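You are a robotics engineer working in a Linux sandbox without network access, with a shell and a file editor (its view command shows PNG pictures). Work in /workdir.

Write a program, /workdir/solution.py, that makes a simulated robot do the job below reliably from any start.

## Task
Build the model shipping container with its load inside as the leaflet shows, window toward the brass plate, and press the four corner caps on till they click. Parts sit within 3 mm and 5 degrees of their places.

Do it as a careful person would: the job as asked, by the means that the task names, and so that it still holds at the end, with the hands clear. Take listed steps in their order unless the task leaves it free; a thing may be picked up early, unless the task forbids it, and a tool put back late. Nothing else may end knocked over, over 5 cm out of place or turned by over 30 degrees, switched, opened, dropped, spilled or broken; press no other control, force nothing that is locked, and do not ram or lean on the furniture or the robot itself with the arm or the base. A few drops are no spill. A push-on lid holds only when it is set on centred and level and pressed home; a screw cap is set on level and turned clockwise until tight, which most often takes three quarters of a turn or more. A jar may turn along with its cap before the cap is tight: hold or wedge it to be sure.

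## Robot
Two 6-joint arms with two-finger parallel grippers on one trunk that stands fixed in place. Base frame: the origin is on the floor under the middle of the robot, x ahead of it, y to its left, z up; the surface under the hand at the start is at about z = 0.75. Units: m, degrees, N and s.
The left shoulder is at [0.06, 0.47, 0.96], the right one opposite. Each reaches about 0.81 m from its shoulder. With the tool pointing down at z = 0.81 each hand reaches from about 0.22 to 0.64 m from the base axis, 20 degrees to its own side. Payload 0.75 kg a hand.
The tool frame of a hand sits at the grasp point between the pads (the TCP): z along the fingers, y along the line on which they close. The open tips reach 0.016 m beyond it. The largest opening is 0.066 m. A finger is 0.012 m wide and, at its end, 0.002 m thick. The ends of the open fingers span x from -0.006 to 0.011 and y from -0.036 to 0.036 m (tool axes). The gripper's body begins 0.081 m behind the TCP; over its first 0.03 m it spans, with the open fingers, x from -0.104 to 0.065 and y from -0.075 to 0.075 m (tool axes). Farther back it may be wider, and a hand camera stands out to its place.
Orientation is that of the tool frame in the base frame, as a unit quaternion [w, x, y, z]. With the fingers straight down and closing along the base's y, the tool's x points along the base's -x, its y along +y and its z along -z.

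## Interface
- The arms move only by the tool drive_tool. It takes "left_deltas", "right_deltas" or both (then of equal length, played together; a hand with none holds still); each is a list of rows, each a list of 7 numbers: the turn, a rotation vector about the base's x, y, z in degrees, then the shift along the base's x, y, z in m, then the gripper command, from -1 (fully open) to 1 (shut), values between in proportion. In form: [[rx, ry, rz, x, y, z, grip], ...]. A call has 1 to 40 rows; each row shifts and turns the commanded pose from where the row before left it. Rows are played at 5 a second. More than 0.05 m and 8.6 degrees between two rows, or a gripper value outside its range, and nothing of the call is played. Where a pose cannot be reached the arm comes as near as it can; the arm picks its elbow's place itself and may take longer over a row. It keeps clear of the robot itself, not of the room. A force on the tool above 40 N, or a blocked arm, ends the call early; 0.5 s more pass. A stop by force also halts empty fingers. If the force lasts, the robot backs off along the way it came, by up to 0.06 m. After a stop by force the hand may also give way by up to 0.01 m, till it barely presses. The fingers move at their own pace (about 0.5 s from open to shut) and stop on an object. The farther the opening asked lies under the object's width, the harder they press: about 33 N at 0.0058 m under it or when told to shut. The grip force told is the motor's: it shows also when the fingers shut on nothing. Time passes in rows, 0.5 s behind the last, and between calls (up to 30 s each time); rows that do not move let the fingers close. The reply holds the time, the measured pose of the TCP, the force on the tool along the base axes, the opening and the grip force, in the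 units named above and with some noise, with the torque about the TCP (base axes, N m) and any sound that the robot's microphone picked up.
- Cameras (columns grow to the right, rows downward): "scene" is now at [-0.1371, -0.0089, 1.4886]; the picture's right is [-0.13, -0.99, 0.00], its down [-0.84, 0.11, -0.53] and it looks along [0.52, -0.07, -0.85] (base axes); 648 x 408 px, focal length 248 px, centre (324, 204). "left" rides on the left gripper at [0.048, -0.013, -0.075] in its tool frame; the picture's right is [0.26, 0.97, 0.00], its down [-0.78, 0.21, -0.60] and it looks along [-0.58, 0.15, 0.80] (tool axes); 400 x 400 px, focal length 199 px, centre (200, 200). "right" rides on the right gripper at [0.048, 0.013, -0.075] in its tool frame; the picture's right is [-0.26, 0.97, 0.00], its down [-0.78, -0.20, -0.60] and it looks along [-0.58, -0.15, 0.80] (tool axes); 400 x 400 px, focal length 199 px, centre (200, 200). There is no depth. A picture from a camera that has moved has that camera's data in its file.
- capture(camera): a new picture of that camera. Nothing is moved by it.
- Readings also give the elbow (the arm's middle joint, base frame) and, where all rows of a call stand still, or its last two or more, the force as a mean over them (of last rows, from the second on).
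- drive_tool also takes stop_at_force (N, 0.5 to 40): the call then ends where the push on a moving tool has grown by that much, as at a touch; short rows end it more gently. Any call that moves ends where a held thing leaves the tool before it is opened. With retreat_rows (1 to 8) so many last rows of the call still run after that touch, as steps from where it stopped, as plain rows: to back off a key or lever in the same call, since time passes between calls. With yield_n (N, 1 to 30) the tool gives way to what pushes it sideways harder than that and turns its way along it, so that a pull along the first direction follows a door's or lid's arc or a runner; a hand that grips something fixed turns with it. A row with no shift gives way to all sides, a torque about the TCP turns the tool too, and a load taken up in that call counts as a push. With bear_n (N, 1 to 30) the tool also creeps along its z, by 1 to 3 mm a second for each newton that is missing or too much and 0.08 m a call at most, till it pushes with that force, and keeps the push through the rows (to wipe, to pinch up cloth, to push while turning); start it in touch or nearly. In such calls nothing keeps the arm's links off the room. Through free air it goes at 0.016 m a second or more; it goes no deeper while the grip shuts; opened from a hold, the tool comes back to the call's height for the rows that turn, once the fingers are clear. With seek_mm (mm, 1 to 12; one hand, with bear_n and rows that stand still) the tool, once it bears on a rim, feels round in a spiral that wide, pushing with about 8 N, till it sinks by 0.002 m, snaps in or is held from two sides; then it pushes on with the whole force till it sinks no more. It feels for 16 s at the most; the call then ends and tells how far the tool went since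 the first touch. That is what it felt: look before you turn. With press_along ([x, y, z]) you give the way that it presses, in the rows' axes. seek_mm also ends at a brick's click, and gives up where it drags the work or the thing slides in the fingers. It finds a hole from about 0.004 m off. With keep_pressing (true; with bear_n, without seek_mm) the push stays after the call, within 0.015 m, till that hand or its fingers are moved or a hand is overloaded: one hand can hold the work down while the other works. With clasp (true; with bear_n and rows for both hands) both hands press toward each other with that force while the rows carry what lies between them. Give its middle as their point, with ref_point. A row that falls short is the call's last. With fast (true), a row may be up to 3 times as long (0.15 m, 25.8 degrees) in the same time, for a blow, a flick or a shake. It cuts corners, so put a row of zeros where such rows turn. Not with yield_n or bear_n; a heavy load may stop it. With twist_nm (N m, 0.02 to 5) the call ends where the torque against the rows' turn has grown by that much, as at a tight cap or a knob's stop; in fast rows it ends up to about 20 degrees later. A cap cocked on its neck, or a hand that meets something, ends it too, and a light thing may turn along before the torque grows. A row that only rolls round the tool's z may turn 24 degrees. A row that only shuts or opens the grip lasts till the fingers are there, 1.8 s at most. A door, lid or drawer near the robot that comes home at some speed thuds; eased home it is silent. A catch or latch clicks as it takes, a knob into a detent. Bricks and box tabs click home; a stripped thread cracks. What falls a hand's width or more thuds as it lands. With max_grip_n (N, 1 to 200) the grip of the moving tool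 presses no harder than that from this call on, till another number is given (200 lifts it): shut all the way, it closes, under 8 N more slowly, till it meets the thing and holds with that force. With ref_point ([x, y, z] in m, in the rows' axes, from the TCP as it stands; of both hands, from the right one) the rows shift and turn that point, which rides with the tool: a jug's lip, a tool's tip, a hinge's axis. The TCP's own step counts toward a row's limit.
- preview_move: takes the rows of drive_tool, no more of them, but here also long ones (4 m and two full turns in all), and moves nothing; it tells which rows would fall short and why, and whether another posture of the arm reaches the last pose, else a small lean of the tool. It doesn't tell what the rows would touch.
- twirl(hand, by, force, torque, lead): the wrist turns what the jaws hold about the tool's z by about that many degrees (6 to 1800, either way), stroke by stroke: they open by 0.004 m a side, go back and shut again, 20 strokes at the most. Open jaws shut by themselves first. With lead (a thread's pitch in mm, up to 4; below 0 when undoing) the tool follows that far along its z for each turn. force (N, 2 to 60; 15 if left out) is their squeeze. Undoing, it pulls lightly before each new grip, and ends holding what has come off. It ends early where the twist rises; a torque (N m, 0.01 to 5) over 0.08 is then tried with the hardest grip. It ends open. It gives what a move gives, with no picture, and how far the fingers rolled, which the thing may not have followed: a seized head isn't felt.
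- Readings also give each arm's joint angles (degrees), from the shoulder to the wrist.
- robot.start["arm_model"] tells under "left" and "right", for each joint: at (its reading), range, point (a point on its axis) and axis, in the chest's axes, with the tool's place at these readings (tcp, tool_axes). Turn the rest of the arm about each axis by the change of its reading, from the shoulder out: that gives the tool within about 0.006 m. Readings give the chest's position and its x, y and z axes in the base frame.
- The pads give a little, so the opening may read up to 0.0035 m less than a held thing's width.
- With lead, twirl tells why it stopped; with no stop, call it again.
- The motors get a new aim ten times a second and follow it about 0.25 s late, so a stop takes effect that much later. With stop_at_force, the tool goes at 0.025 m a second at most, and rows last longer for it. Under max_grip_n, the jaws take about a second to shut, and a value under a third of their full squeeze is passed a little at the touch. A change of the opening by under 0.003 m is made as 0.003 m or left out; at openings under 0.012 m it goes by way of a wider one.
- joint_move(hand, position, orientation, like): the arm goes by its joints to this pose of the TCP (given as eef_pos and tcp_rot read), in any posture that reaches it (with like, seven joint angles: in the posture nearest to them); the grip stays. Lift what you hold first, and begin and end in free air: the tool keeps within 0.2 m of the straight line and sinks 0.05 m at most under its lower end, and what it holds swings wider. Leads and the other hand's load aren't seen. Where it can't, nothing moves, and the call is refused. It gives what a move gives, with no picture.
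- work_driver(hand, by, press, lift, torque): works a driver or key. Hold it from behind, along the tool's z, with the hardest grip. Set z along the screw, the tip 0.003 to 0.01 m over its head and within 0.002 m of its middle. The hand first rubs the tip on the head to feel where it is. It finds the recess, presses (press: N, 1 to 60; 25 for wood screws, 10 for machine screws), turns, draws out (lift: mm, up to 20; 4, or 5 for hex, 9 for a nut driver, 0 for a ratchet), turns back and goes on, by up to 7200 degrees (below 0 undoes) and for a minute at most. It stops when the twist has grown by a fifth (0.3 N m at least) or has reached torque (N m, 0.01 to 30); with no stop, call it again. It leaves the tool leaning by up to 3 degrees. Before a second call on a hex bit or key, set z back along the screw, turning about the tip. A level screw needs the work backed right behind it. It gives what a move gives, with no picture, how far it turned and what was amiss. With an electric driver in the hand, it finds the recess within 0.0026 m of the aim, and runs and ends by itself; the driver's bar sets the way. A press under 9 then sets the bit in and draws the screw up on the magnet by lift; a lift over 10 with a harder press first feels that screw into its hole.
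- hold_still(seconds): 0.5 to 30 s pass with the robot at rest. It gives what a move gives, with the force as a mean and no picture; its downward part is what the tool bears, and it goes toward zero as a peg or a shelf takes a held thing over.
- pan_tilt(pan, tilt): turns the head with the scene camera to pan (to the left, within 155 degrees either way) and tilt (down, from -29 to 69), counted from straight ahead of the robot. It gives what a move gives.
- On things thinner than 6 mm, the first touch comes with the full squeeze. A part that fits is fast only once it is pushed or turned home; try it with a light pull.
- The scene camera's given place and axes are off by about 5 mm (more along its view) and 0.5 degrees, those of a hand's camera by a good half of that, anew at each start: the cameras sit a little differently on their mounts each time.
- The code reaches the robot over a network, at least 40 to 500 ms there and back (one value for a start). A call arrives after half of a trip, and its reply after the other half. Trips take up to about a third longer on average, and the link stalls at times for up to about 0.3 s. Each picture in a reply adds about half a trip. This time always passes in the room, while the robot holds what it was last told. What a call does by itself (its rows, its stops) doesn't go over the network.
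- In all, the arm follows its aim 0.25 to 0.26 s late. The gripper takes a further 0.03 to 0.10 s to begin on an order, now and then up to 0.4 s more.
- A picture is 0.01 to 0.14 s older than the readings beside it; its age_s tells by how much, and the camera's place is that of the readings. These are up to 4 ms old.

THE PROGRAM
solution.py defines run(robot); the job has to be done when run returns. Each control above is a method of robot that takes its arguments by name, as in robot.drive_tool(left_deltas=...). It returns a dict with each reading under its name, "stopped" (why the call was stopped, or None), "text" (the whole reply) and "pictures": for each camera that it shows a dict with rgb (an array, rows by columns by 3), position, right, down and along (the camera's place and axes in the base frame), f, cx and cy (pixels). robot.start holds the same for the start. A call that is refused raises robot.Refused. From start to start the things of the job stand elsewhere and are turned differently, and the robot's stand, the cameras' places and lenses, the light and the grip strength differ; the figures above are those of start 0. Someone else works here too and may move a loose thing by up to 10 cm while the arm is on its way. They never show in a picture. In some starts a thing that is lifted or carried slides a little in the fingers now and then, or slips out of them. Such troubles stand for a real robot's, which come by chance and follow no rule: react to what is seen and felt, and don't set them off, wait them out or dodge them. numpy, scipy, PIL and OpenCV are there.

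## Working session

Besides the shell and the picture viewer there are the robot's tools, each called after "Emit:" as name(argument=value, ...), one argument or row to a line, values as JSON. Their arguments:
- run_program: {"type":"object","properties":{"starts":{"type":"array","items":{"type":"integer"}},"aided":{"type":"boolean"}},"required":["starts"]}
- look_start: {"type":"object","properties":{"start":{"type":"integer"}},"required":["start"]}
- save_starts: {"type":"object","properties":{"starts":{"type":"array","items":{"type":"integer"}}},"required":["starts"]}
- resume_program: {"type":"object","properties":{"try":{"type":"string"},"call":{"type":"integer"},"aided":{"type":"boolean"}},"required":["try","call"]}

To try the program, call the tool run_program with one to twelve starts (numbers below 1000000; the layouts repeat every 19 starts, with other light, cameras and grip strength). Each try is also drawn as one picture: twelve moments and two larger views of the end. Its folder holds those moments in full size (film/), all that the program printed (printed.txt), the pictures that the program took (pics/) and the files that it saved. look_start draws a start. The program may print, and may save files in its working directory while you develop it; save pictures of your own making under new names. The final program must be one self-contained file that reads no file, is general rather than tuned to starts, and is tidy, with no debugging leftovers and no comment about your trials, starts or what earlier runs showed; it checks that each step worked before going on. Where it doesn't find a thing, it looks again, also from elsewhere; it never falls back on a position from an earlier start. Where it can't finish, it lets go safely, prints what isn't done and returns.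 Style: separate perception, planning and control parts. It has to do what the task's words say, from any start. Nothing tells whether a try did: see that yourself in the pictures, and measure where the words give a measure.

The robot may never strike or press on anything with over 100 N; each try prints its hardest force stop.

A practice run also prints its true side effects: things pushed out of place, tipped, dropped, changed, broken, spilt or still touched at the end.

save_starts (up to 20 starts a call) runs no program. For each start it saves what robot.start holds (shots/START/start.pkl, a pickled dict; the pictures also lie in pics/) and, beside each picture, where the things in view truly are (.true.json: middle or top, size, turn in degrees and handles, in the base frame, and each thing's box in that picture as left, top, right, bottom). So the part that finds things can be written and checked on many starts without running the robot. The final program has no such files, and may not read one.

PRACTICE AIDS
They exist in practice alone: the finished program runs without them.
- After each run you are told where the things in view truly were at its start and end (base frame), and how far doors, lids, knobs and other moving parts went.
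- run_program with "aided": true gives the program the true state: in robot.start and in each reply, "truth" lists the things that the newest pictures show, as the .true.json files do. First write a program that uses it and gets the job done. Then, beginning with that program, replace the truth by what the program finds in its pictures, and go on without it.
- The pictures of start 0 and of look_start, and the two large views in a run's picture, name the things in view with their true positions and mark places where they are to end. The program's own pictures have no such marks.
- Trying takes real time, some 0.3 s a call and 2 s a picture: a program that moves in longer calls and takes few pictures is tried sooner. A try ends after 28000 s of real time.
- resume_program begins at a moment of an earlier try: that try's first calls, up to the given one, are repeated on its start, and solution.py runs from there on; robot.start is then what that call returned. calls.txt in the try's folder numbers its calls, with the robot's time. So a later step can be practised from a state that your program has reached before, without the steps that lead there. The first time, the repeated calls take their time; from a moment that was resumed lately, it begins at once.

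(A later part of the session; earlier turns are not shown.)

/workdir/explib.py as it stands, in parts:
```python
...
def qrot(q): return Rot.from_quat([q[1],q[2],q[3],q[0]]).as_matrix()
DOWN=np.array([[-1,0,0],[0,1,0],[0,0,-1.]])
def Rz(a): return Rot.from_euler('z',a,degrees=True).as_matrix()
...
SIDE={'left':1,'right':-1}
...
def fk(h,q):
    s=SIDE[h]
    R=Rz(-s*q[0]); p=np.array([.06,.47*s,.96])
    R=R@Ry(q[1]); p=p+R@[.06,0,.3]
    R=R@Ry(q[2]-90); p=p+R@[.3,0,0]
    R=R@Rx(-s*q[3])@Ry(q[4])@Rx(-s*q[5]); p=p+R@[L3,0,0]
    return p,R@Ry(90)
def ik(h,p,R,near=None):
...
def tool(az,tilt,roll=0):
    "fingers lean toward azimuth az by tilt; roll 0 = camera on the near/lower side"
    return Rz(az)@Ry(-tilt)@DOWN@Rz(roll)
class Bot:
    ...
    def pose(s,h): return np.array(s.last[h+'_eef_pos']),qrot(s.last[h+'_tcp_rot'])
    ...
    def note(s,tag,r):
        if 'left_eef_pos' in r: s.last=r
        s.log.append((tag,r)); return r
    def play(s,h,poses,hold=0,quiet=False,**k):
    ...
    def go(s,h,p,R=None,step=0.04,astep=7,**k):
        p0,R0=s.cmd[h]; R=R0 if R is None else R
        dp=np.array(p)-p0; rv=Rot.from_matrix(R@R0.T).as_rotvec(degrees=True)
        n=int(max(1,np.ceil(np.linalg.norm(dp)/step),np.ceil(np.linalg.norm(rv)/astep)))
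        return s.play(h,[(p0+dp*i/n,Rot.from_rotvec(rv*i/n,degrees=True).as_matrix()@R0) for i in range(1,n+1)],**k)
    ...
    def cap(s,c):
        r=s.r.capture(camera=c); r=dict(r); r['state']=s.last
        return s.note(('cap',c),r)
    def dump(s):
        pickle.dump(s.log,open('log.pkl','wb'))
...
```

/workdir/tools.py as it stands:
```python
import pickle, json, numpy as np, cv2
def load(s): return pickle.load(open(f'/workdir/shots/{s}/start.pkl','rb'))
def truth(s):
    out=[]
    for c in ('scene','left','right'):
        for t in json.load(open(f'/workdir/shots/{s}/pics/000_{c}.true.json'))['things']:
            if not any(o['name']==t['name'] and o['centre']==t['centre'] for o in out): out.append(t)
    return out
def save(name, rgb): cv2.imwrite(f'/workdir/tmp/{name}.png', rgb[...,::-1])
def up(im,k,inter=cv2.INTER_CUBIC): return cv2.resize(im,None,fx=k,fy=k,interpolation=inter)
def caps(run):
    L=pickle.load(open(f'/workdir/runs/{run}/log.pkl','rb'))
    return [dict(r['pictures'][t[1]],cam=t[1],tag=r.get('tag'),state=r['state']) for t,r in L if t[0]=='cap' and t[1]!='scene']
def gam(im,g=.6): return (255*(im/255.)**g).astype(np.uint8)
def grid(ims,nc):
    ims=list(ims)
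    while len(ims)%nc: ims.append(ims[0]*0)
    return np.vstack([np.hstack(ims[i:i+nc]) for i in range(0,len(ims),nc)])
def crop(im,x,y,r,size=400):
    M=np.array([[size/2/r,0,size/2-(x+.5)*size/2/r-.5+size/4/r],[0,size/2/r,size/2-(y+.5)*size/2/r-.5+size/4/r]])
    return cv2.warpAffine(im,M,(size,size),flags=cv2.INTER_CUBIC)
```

```bash
cd /workdir; cat >> explib.py <<'E'
def quat(R):
    x,y,z,w=Rot.from_matrix(R).as_quat(); return [float(w),float(x),float(y),float(z)]
OFF={'right':np.array([1.32,.49,-.6,-3.42,-.21,-2.9]),'left':np.array([.41,.13,-.28,-1.21,.11,-2.0])}
def true(h,p,R): return fk(h,ik(h,p,R)-OFF[h])
def jm(b,h,p,R):
    q=ik(h,p,R)
    r=b.note(('go',h,np.array(p),R),b.r.joint_move(hand=h,position=list(map(float,p)),orientation=quat(R),like=list(map(float,np.insert(q,2,0))))); b.cmd[h]=(np.array(p),R)
    return r
E
cat explib.py > solution.py; cat >> solution.py <<'E'
def run(robot):
    np.set_printoptions(suppress=True,linewidth=200,precision=1)
    b=Bot(robot); rng=np.random.default_rng(1)
    jm(b,'left',[.3,.35,1.0],DOWN)
    h='right'
    W=np.array([.25,1.0,.6,.35,.35,.35])
    for p,R in ((np.array([.38,-.1,.92]),tool(50,0,0)),(np.array([.42,0,.9]),tool(50,20,90))):
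        jm(b,h,p,R); q0=ik(h,p,R)
        err=lambda: (b.pose(h)[0]-p)*1000
        b.note(('mark','dither'),{})
        for k in range(5):
            b.go(h,p+rng.normal(0,.01,3)+[0,0,.01],quiet=True)
            b.play(h,[fk(h,q0+a*W) for a in (1.8,-1.8,1.6,-1.4,1.2,-1,.8,-.6,.4,-.2,0)],quiet=True); print('dither',err())
        b.note(('mark','cycle'),{})
        for d in ([0,0],[0,0],[0,0],[1,0],[2,0],[1,0],[0,0],[0,1],[0,2],[0,1],[0,0]):
            d=np.r_[d,0]/1000
            b.play(h,[(p+d+[0,0,z],R) for z in (.02,.03,.025,.02,.015,.01,.005,0)],quiet=True); print('cycle',d*1000,err())
        b.note(('mark','single'),{})
        if p[0]<.4:
          for j in (0,1,2,4):
            out=[]
            for a in (1,1.5,2,2.5,3,2,1,.5,0,-.5,-1,0):
                dq=np.zeros(6); dq[j]=a*W[j]*1.5
                b.play(h,[fk(h,q0+dq)],quiet=True); out.append(ik(h,*b.pose(h))-q0)
            print('joint',j,np.array([1,1.5,2,2.5,3,2,1,.5,0,-.5,-1,0])*W[j]*1.5); print(np.array2string(np.array(out).T,precision=2))
    b.note(('mark','end'),{})
    jm(b,h,[.3,-.17,.90],tool(90,60,0))
    for roll in (0,45,90,135,180,-90):
        jm(b,'left',[.33,.02,.91],tool(-90,0,roll)); r=b.cap(h); r['tag']='side'
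    jm(b,h,[.3,-.35,1.0],DOWN)
    h='left'
    rod=np.array([.4935,-.0575,.80])+Rz(-92.8)@[-.113,-.043,0]; R=tool(-92.8,5,0)
    b.grip[h]=0; jm(b,h,*true(h,rod+[0,0,.12],R)); b.go(h,*true(h,rod+[0,0,.01],R),step=.015); b.cap(h)
    b.grip[h]=1; b.go(h,b.cmd[h][0],hold=2); b.cap(h)
    for k in range(1,7):
        b.go(h,*true(h,rod+np.array([-.02,-.008,0])*k+[0,0,.008],R),step=.008)
    b.cap(h)
    b.grip[h]=0; b.go(h,b.cmd[h][0],hold=2); b.go(h,b.cmd[h][0]+[0,0,.13])
    b.dump()
E
```

```text
(no output)
```

Emit:
run_program(
  starts=[13],
)

```text
start 13: the program crashed; ended at 85 s after 74 calls; force stops 0; side effects: none; picture: runs/007_start13/film.png
truly, at the start (base frame, m): model plinth middle [0.492, -0.058, 0.811], turned -93.0 degrees; model pallet middle [0.33, 0.322, 0.768], turned -113.0 degrees; model pallet middle [0.325, 0.206, 0.769], turned 64.0 degrees; model pallet middle [0.337, -0.313, 0.77], turned -70.0 degrees; model fruit bin middle [0.306, 0.111, 0.772], turned 126.0 degrees; model fruit bin middle [0.438, -0.346, 0.778], turned -90.0 degrees; model marble block middle [0.43, -0.433, 0.785], turned 83.0 degrees; model drum middle [0.373, -0.172, 0.768], turned 3.0 degrees; corner post middle [0.466, 0.343, 0.804], turned -93.0 degrees; corner post middle [0.508, -0.45, 0.804], turned -90.0 degrees; corner post middle [0.463, 0.29, 0.804], turned -93.0 degrees; corner post middle [0.508, -0.38, 0.804], turned -90.0 degrees; long ribbed wall middle [0.608, -0.35, 0.796], turned -90.0 degrees; short ribbed wall middle [0.456, 0.156, 0.796], turned -93.0 degrees; door panel middle [0.508, -0.275, 0.796], turned -90.0 degrees; window panel middle [0.558, -0.35, 0.796], turned -90.0 degrees
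truly, at the end (base frame, m): model plinth middle [0.492, -0.058, 0.811], turned -93.0 degrees; model pallet middle [0.33, 0.322, 0.768], turned -113.0 degrees; model pallet middle [0.325, 0.206, 0.769], turned 64.0 degrees; model pallet middle [0.337, -0.313, 0.77], turned -70.0 degrees; model fruit bin middle [0.306, 0.111, 0.772], turned 126.0 degrees; model fruit bin middle [0.438, -0.346, 0.778], turned -90.0 degrees; model marble block middle [0.43, -0.433, 0.785], turned 83.0 degrees; model drum middle [0.373, -0.172, 0.768], turned 3.0 degrees; corner post middle [0.466, 0.343, 0.804], turned -93.0 degrees; corner post middle [0.463, 0.29, 0.804], turned -93.0 degrees; corner post middle [0.508, -0.38, 0.804], turned -90.0 degrees; long ribbed wall middle [0.608, -0.35, 0.796], turned -90.0 degrees; short ribbed wall middle [0.456, 0.156, 0.796], turned -93.0 degrees; door panel middle [0.508, -0.275, 0.796], turned -90.0 degrees; window panel middle [0.558, -0.35, 0.796], turned -90.0 degrees; container roof middle [0.611, 0.233, 0.773], turned -1.0 degrees
0.04 -0.08  0.06]
 [-0.04 -0.16 -0.05 -0.04 -0.   -0.13 -0.23 -0.31 -0.24 -0.23 -0.28 -0.13]]
joint 1 [ 1.5  2.2  3.   3.8  4.5  3.   1.5  0.8  0.  -0.8 -1.5  0. ]
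[[-0.31 -0.27 -0.24 -0.22 -0.19 -0.15 -0.17 -0.22 -0.13 -0.18 -0.17 -0.07]
 [ 1.95  2.6   3.19  4.14  4.97  4.87  3.7   2.91  2.13  0.97  0.47  0.45]
 [ 0.33  0.29  0.5   0.39  0.23  0.37  0.4   0.23  0.4   0.48  0.27  0.35]
 [-0.06  0.13  0.15  0.06  0.08  0.02  0.02  0.11 -0.06  0.    0.07  0.03]
 [ 0.13 -0.07 -0.24 -0.17  0.04  0.14  0.17  0.19  0.13 -0.32 -0.02 -0.18]
 [-0.09 -0.11 -0.33 -0.19 -0.06  0.   -0.02 -0.05  0.09  0.12 -0.25  0.02]]
joint 2 [ 0.9  1.3  1.8  2.2  2.7  1.8  0.9  0.4  0.  -0.4 -0.9  0. ]
[[-0.02 -0.05 -0.02 -0.03 -0.03 -0.   -0.    0.03 -0.02  0.   -0.01 -0.04]
 [ 0.43  0.41  0.42  0.42  0.5   0.43  0.48  0.43  0.43  0.51  0.47  0.49]
 [ 1.19  1.69  2.02  2.37  3.08  2.69  1.72  1.42  1.08  0.56  0.13  0.11]
 [-0.11  0.08  0.06  0.09  0.07 -0.07 -0.04 -0.08 -0.01 -0.04 -0.02 -0.02]
 [-0.18 -0.25 -0.08 -0.06 -0.34 -0.2  -0.04 -0.07 -0.13 -0.05 -0.09 -0.08]
 [ 0.1   0.03  0.06 -0.01 -0.    0.07  0.06  0.15  0.08  0.11  0.09  0.07]]
joint 4 [ 0.5  0.8  1.   1.3  1.6  1.   0.5  0.3  0.  -0.3 -0.5  0. ]
[[-0.01 -0.04 -0.   -0.03 -0.03 -0.04 -0.03 -0.04 -0.06 -0.06 -0.01 -0.01]
 [ 0.47  0.53  0.6   0.56  0.45  0.51  0.53  0.54  0.59  0.59  0.68  0.61]
 [ 0.4   0.32  0.49  0.57  0.73  0.63  0.63  0.61  0.52  0.53  0.39  0.52]
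 [-0.05 -0.01  0.03  0.08  0.17  0.11  0.09  0.09  0.17  0.17 -0.09 -0.14]
 [ 0.41  0.54  0.66  0.72  0.88  1.07  0.44  0.45 -0.17 -0.19 -0.16 -0.31]
 [ 0.1   0.06  0.09  0.05  0.03  0.03  0.05  0.04 -0.   -0.    0.11  0.12]]
Traceback (most recent call last):
  File "solution.py", line 96, in run
    b.play(h,[fk(h,q0+a*W) for a in (1.8,-1.8,1.6,-1.4,1.2,-1,.8,-.6,.4,-.2,0)],quiet=True); print('dither',err())
    ~~~~~~^^^^^^^^^^^^^^^^^^^^^^^^^^^^^^^^^^^^^^^^^^^^^^^^^^^^^^^^^^^^^^^^^^^^^^^^^^^^^^^^^
  File "solution.py", line 46, in play
    r=s.r.drive_tool(**{h+'_deltas':rows[i:i+40]},**k)
Refused: row 2 steps farther than a row can; nothing moved
```

```bash
cd /workdir; head -32 runs/007_start13/printed.txt; tail -4 runs/007_start13/calls.txt
```

```text
dither [ -1.8  -2.1 -12.3]
dither [ -1.6  -3.7 -12.8]
dither [ -1.8  -2.3 -15.3]
dither [ -2.4  -0.4 -13.3]
dither [ -2.6  -1.9 -13.7]
cycle [0. 0. 0.] [-1.1 -0.2 -4.8]
cycle [0. 0. 0.] [-0.8 -1.1 -5. ]
cycle [0. 0. 0.] [-0.4 -0.3 -3.2]
cycle [1. 0. 0.] [ 0.  -0.8 -4.6]
cycle [2. 0. 0.] [ 1.3  0.6 -3.9]
cycle [1. 0. 0.] [-0.3 -1.4 -6.7]
cycle [0. 0. 0.] [-0.1 -1.1 -6.1]
cycle [0. 1. 0.] [ 0.2 -0.5 -5. ]
cycle [0. 2. 0.] [ 1.   0.6 -4.3]
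cycle [0. 1. 0.] [ 0.1 -0.7 -6.5]
cycle [0. 0. 0.] [-0.7 -1.3 -7.9]
joint 0 [ 0.4  0.6  0.8  0.9  1.1  0.8  0.4  0.2  0.  -0.2 -0.4  0. ]
[[ 0.12  0.26  0.49  0.65  0.68  0.77  0.34  0.24  0.06 -0.17 -0.37 -0.34]
 [ 0.94  0.92  0.88  0.9   0.9   0.85  0.82  0.93  0.94  0.94  0.92  0.88]
 [ 0.22  0.31  0.4   0.39  0.38  0.47  0.56  0.34  0.34  0.34  0.39  0.44]
 [ 0.    0.05 -0.1   0.06  0.06 -0.1   0.   -0.06 -0.06  0.05  0.05 -0.01]
 [-0.03  0.   -0.1  -0.05 -0.05 -0.14 -0.25  0.01  0.   -0.04 -0.08  0.06]
 [-0.04 -0.16 -0.05 -0.04 -0.   -0.13 -0.23 -0.31 -0.24 -0.23 -0.28 -0.13]]
joint 1 [ 1.5  2.2  3.   3.8  4.5  3.   1.5  0.8  0.  -0.8 -1.5  0. ]
[[-0.31 -0.27 -0.24 -0.22 -0.19 -0.15 -0.17 -0.22 -0.13 -0.18 -0.17 -0.07]
 [ 1.95  2.6   3.19  4.14  4.97  4.87  3.7   2.91  2.13  0.97  0.47  0.45]
 [ 0.33  0.29  0.5   0.39  0.23  0.37  0.4   0.23  0.4   0.48  0.27  0.35]
 [-0.06  0.13  0.15  0.06  0.08  0.02  0.02  0.11 -0.06  0.    0.07  0.03]
 [ 0.13 -0.07 -0.24 -0.17  0.04  0.14  0.17  0.19  0.13 -0.32 -0.02 -0.18]
 [-0.09 -0.11 -0.33 -0.19 -0.06  0.   -0.02 -0.05  0.09  0.12 -0.25  0.02]]
joint 2 [ 0.9  1.3  1.8  2.2  2.7  1.8  0.9  0.4  0.  -0.4 -0.9  0. ]
[[-0.02 -0.05 -0.02 -0.03 -0.03 -0.   -0.    0.03 -0.02  0.   -0.01 -0.04]
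70 81.6 s drive_tool
71 82.4 s drive_tool
72 84.3 s joint_move
73 85.2 s drive_tool
```

```bash
cd /workdir; cat explib.py > solution.py; cat >> solution.py <<'E'
def run(robot):
    np.set_printoptions(suppress=True,linewidth=200,precision=1)
    b=Bot(robot); rng=np.random.default_rng(1)
    jm(b,'left',[.3,.35,1.0],DOWN)
    h='right'
    for p0,R in ((np.array([.38,-.1,.92]),tool(50,0,0)),(np.array([.42,0,.9]),tool(50,20,90))):
        jm(b,h,p0,R)
        lo=np.array([-.25,.4,.25,-.25,-.3,-.25]); hi=np.array([.15,2.0,.95,.25,.3,.25])
        for k in range(4):
            p=p0+rng.normal(0,.015,3); qt=ik(h,p,R)
            b.go(h,p+[0,0,.02],R,quiet=True); out=[]
            for it in range(7):
                q=ik(h,*b.pose(h)); d=qt-q
                s=np.clip(d/np.array([.04,.1,.1,.15,.15,.2]),-1,1)*(abs(d)>np.array([.03,.06,.06,.12,.12,.15]))
                c=qt-(lo+hi)/2+s*(hi-lo)/2
                b.play(h,[fk(h,(c+ik(h,*b.cmd[h]))/2),fk(h,c)],quiet=True)
                q2=ik(h,*b.pose(h)); e=q2-c
                lo=np.where(s==1,lo+.4*(e-lo),lo); hi=np.where(s==-1,hi+.4*(e-hi),hi)
                out.append((b.pose(h)[0]-p)*1000)
            print(*out)
        print(np.array2string(np.array([lo,hi]),precision=2))
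    b.note(('mark','end'),{})
    jm(b,h,[.3,-.17,.90],tool(90,60,0))
    for roll in (0,45,90,135,180,-90):
        jm(b,'left',[.33,.02,.91],tool(-90,0,roll)); r=b.cap(h); r['tag']='side'
    jm(b,h,[.3,-.35,1.0],DOWN)
    h='left'
    rod=np.array([.4935,-.0575,.80])+Rz(-92.8)@[-.113,-.043,0]; R=tool(-92.8,5,0)
    b.grip[h]=0; jm(b,h,*true(h,rod+[0,0,.12],R)); b.go(h,*true(h,rod+[0,0,.02],R),step=.015); b.cap(h)
    b.grip[h]=1; b.go(h,b.cmd[h][0],hold=2); b.cap(h)
    for k in range(1,7):
        b.go(h,*true(h,rod+np.array([-.02,-.008,0])*k+[0,0,.018],R),step=.008)
    b.cap(h)
    b.grip[h]=0; b.go(h,b.cmd[h][0],hold=2); b.go(h,b.cmd[h][0]+[0,0,.13])
    b.dump()
E
```

```text
(no output)
```

Emit:
run_program(
  starts=[13],
)

```text
start 13: the program ran to its end; ended at 101 s after 95 calls; force stops 0; side effects: none; picture: runs/008_start13/film.png
truly, at the start (base frame, m): model plinth middle [0.492, -0.058, 0.811], turned -93.0 degrees; model pallet middle [0.33, 0.322, 0.768], turned -113.0 degrees; model pallet middle [0.325, 0.206, 0.769], turned 64.0 degrees; model pallet middle [0.337, -0.313, 0.77], turned -70.0 degrees; model fruit bin middle [0.306, 0.111, 0.772], turned 126.0 degrees; model fruit bin middle [0.438, -0.346, 0.778], turned -90.0 degrees; model marble block middle [0.43, -0.433, 0.785], turned 83.0 degrees; model drum middle [0.373, -0.172, 0.768], turned 3.0 degrees; corner post middle [0.466, 0.343, 0.804], turned -93.0 degrees; corner post middle [0.508, -0.45, 0.804], turned -90.0 degrees; corner post middle [0.463, 0.29, 0.804], turned -93.0 degrees; corner post middle [0.508, -0.38, 0.804], turned -90.0 degrees; long ribbed wall middle [0.608, -0.35, 0.796], turned -90.0 degrees; short ribbed wall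 middle [0.456, 0.156, 0.796], turned -93.0 degrees; door panel middle [0.508, -0.275, 0.796], turned -90.0 degrees; window panel middle [0.558, -0.35, 0.796], turned -90.0 degrees
truly, at the end (base frame, m): model plinth middle [0.43, -0.064, 0.811], turned -71.0 degrees; model pallet middle [0.33, 0.322, 0.768], turned -113.0 degrees; model pallet middle [0.325, 0.206, 0.769], turned 64.0 degrees; model pallet middle [0.337, -0.313, 0.77], turned -70.0 degrees; model fruit bin middle [0.306, 0.111, 0.772], turned 126.0 degrees; model fruit bin middle [0.438, -0.346, 0.778], turned -90.0 degrees; model marble block middle [0.43, -0.433, 0.785], turned 83.0 degrees; model drum middle [0.373, -0.172, 0.768], turned 4.0 degrees; corner post middle [0.466, 0.343, 0.804], turned -93.0 degrees; corner post middle [0.508, -0.45, 0.804], turned -90.0 degrees; corner post middle [0.463, 0.29, 0.804], turned -93.0 degrees; corner post middle [0.508, -0.38, 0.804], turned -90.0 degrees; long ribbed wall middle [0.608, -0.35, 0.796], turned -90.0 degrees; short ribbed wall middle [0.456, 0.156, 0.796], turned -93.0 degrees; door panel middle [0.508, -0.275, 0.796], turned -90.0 degrees; window panel middle [0.558, -0.35, 0.796], turned -90.0 degrees
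[0.4 1.5 1. ] [-0.5  0.4 -1.4] [-0.1 -0.1 -0.4] [ 0.6 -0.5  0.3] [0.2 0.4 1.5] [-0.4 -0.4 -0.9] [0.2 0.3 1.7]
[2.  2.4 1.3] [0.9 0.7 0.8] [ 0.5 -0.4  0.1] [-0.3 -0.4 -0.1] [0.5 0.5 0.8] [ 0.4  0.8 -0.3] [-0.9 -0.8  0.6]
[ 0.4 -0.   0.3] [ 0.4 -0.  -0.6] [ 0.1 -0.2 -0.8] [-0.6 -0.2 -0.1] [-0.1  0.2  1. ] [-0.2 -0.3 -0.7] [-0.7 -0.8 -0.8]
[-0.7 -0.4 -0.7] [ 0.7 -1.5 -2.1] [ 0.6 -0.1  1.3] [ 0.4  0.4 -0.4] [-0.   0.6 -0.3] [-0.1  0.6 -0.1] [0.5 1.3 0.2]
[[-0.24  0.29  0.02 -0.29 -0.17 -0.21]
 [ 0.16  2.02  0.76  0.21  0.11  0.25]]
[ 0.3  0.8 -0.4] [ 1.   0.7 -0.1] [-0.1 -1.  -1. ] [1.1 0.9 3.7] [0.1 1.6 2.3] [-0.3 -1.2 -1.4] [-1.1  0.9 -0.3]
[ 0.   0.8 -0. ] [ 0.   0.  -1.3] [0.1 0.2 2. ] [-0.8  0.1  0.2] [-1.5 -1.  -0.5] [-0.2  0.1  0.5] [0.9 1.3 0.8]
[ 0.  -0.3 -0.7] [ 0.  -0.5 -1.3] [-0.5 -1.  -1.3] [0.6 0.6 1.4] [ 0.1 -0.5 -1.7] [-0.9 -1.3 -0.9] [1.  1.  1.8]
[-0.4 -0.8 -1.9] [-1.  -0.3 -2.4] [0.9 0.7 0.2] [-0.8 -1.  -0.5] [-1.1 -0.6 -0.3] [0.9 1.2 0.1] [-0.3  0.6  0.1]
[[-0.27  0.42  0.15 -0.14 -0.12 -0.17]
 [ 0.17  2.18  0.97  0.31  0.18  0.23]]
go left [0.5 0.1 0.8] err [-1.4  1.9 -4.1] [0.8 0.5 0.2] None [0.6, -0.9, 1.6] 0.0331 []
go left [0.5 0.1 0.8] err [-1.   2.  -4.8] [0.6 0.5 0.2] None [0.0, 0.4, 5.6] 0.0058 []
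go left [0.4 0.  0.8] err [17.7 10.5 -3. ] [-0.5 -0.7  1.3] None [13.6, -8.6, 5.4] 0.006 []
go left [0.4 0.  0.8] err [28.6 19.4 -2.9] [-0.3 -0.9  2.9] None [15.0, -6.1, 5.2] 0.0058 []
go left [0.4 0.  0.8] err [39.1 27.6 -3.1] [ 0.1 -0.9  4.3] None [15.5, -2.4, 7.3] 0.006 []
go left [0.4 0.  0.8] err [44.  32.6 -3.5] [ 0.5 -0.8  5.7] None [13.8, 1.2, 8.2] 0.006 []
go left [0.4 0.  0.8] err [47.9 33.9 -3.6] [ 0.8 -0.8  6. ] None [13.3, 2.4, 7.4] 0.0062 []
go left [0.3 0.  0.8] err [46.5 31.4 -4. ] [ 0.7 -0.7  5.8] None [12.0, 4.1, 8.6] 0.0067 []
go left [0.3 0.  0.8] err [19.6 13.7 -5.2] [ 0.8 -0.5  1.9] None [6.0, 0.1, 1.7] 0.0336 []
go left [0.3 0.  0.9] err [ -3.7   2.3 -27.1] [ 2.2  1.2 -0.3] None [0.1, 0.1, -1.0] 0.0326 []
```

```bash
cd /workdir
python3 -c "
from tools import *
C=caps('008_start13')
save('a',grid([up(gam(c['rgb'],.5),1.4) for c in C[:9]],3))
"
```

```text
(no output)
```

View /workdir/tmp/a.png

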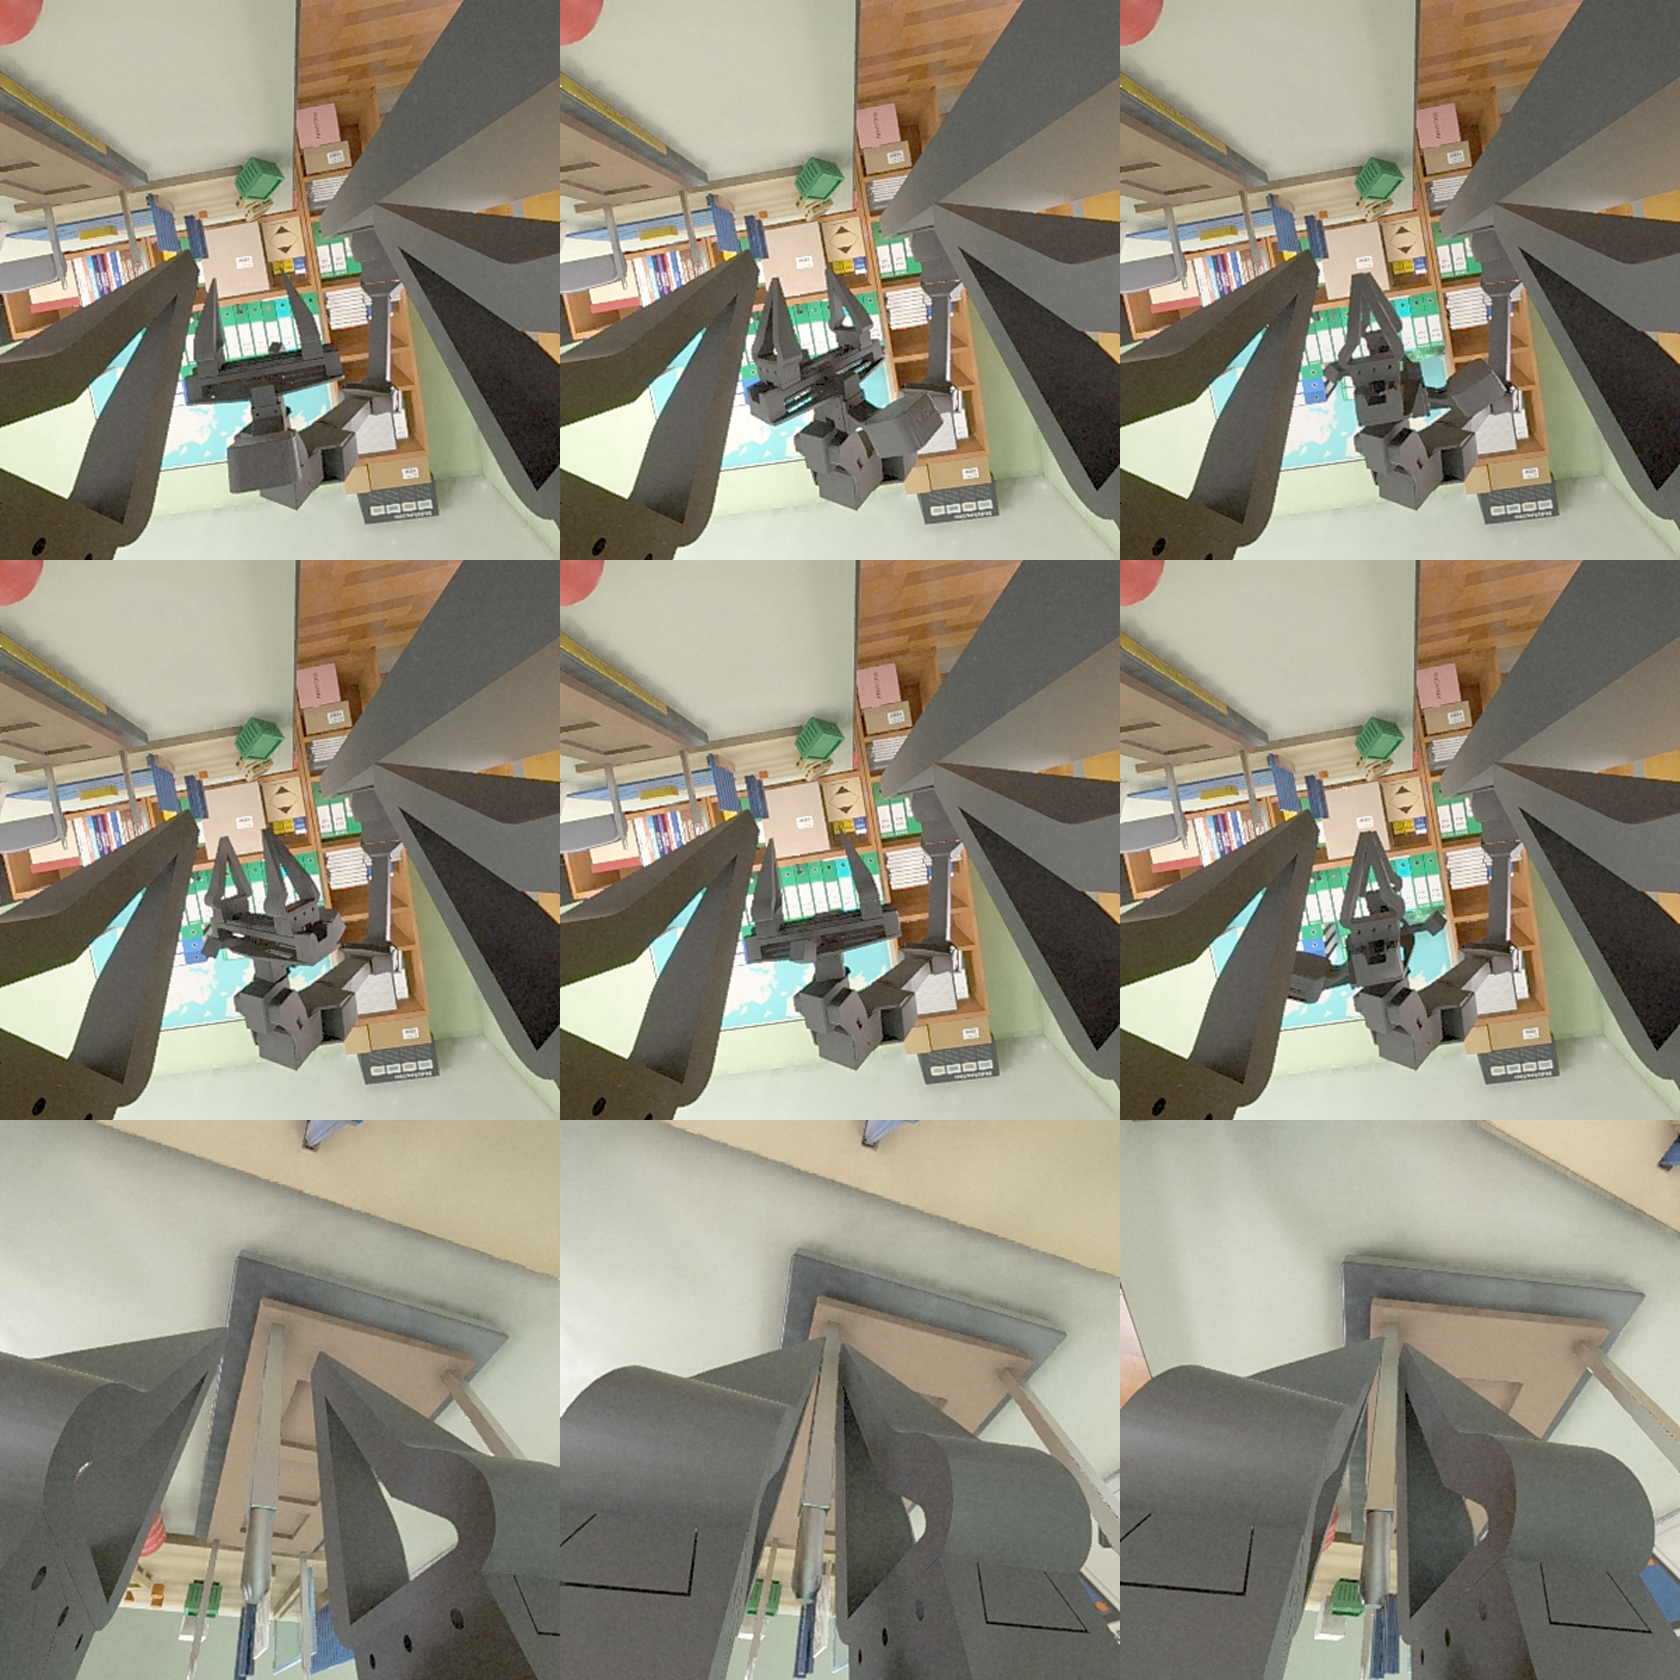

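```bash
cd /workdir; cat > a6.py <<'E'
from explib import *; from tools import *
def camR(h):
    s=SIDE[h]; return Rot.from_matrix(np.array([[.2563*s,.9666,0],[-.776,.2058*s,-.596],[-.576,.1528*s,.803]]).T).as_matrix()
CP={h:np.array([.0483,-.013*SIDE[h],-.0746]) for h in SIDE}
CAL={'right':np.array([1.32,0.49,-0.6,-3.42,-0.21,-2.24,1.4,-1.31,3.28,0.1,0.09,-0.82]),'left':np.array([0.41,0.13,-0.28,-1.21,0.11,-2.46,-0.16,3.55,1.7,-0.12,-0.16,-0.5])}
def toolpose(h,st):
    a=CAL[h]; return fk(h,ik(h,np.array(st[h+'_eef_pos']),qrot(st[h+'_tcp_rot']))+a[:6])
def mount(h):
    a=CAL[h]; return CP[h]+a[6:9]/1000,Rot.from_rotvec(a[9:12],degrees=True).as_matrix()@camR(h)
def rect(c,Rr,pr,ax,val,u0,u1,z0,z1,k=4):
    u,z=np.meshgrid(np.arange(u0,u1,1/k),np.arange(z0,z1,1/k)); P=np.zeros(u.shape+(3,)); P[...,ax]=val; P[...,1-ax]=u; P[...,2]=z
    X=(P/1000-pr)@Rr; m=(199*X[...,:2]/np.maximum(X[...,2:],1e-4)+199.4).astype(np.float32)
    im=cv2.remap(gam(c['rgb'],.45),m[...,0],m[...,1],cv2.INTER_CUBIC)
    for t in range(u0,u1,10):
        for w in range(z0,z1,10): cv2.circle(im,((t-u0)*k,(w-z0)*k),3 if t==0 or w==0 else 1,(255,0,0),-1)
    return im
if __name__=='__main__':
    C=caps('008_start13'); ims=[]
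    for i,ax,val in ((0,0,-.005),(4,0,5),(2,1,33),(5,1,-33),(5,1,0)):
        c=C[i]; pt,Rt=toolpose('right',c['state']); m,Rm=mount('right'); pc=pt+Rt@m; Rc=Rt@Rm
        pl,Rl=toolpose('left',c['state']); pr=Rl.T@(pc-pl); print(pr)
        if ax==1: val=abs(val)*np.sign(pr[1])
        ims.append(rect(c,Rl.T@Rc,pr,ax,val,-120,100,-230,30,2))
    save('a',grid(ims,5))
    C=caps('006_start13'); m,Rm=mount('right'); ims=[]
    for i,w in ((0,66),(1,49.9),(2,33.1)):
        ims.append(rect(C[i],Rm,m,1,-w/2,-40,40,-80,30,6))
    save('b',grid(ims,3))
E
python3 a6.py
```

```text
[-0.27984899 -0.02968726  0.01215924]
[0.2798419  0.02853327 0.01197241]
[-0.03107552  0.27923699  0.01219189]
[ 0.03010661 -0.27957176  0.01185064]
[ 0.03010661 -0.27957176  0.01185064]
```

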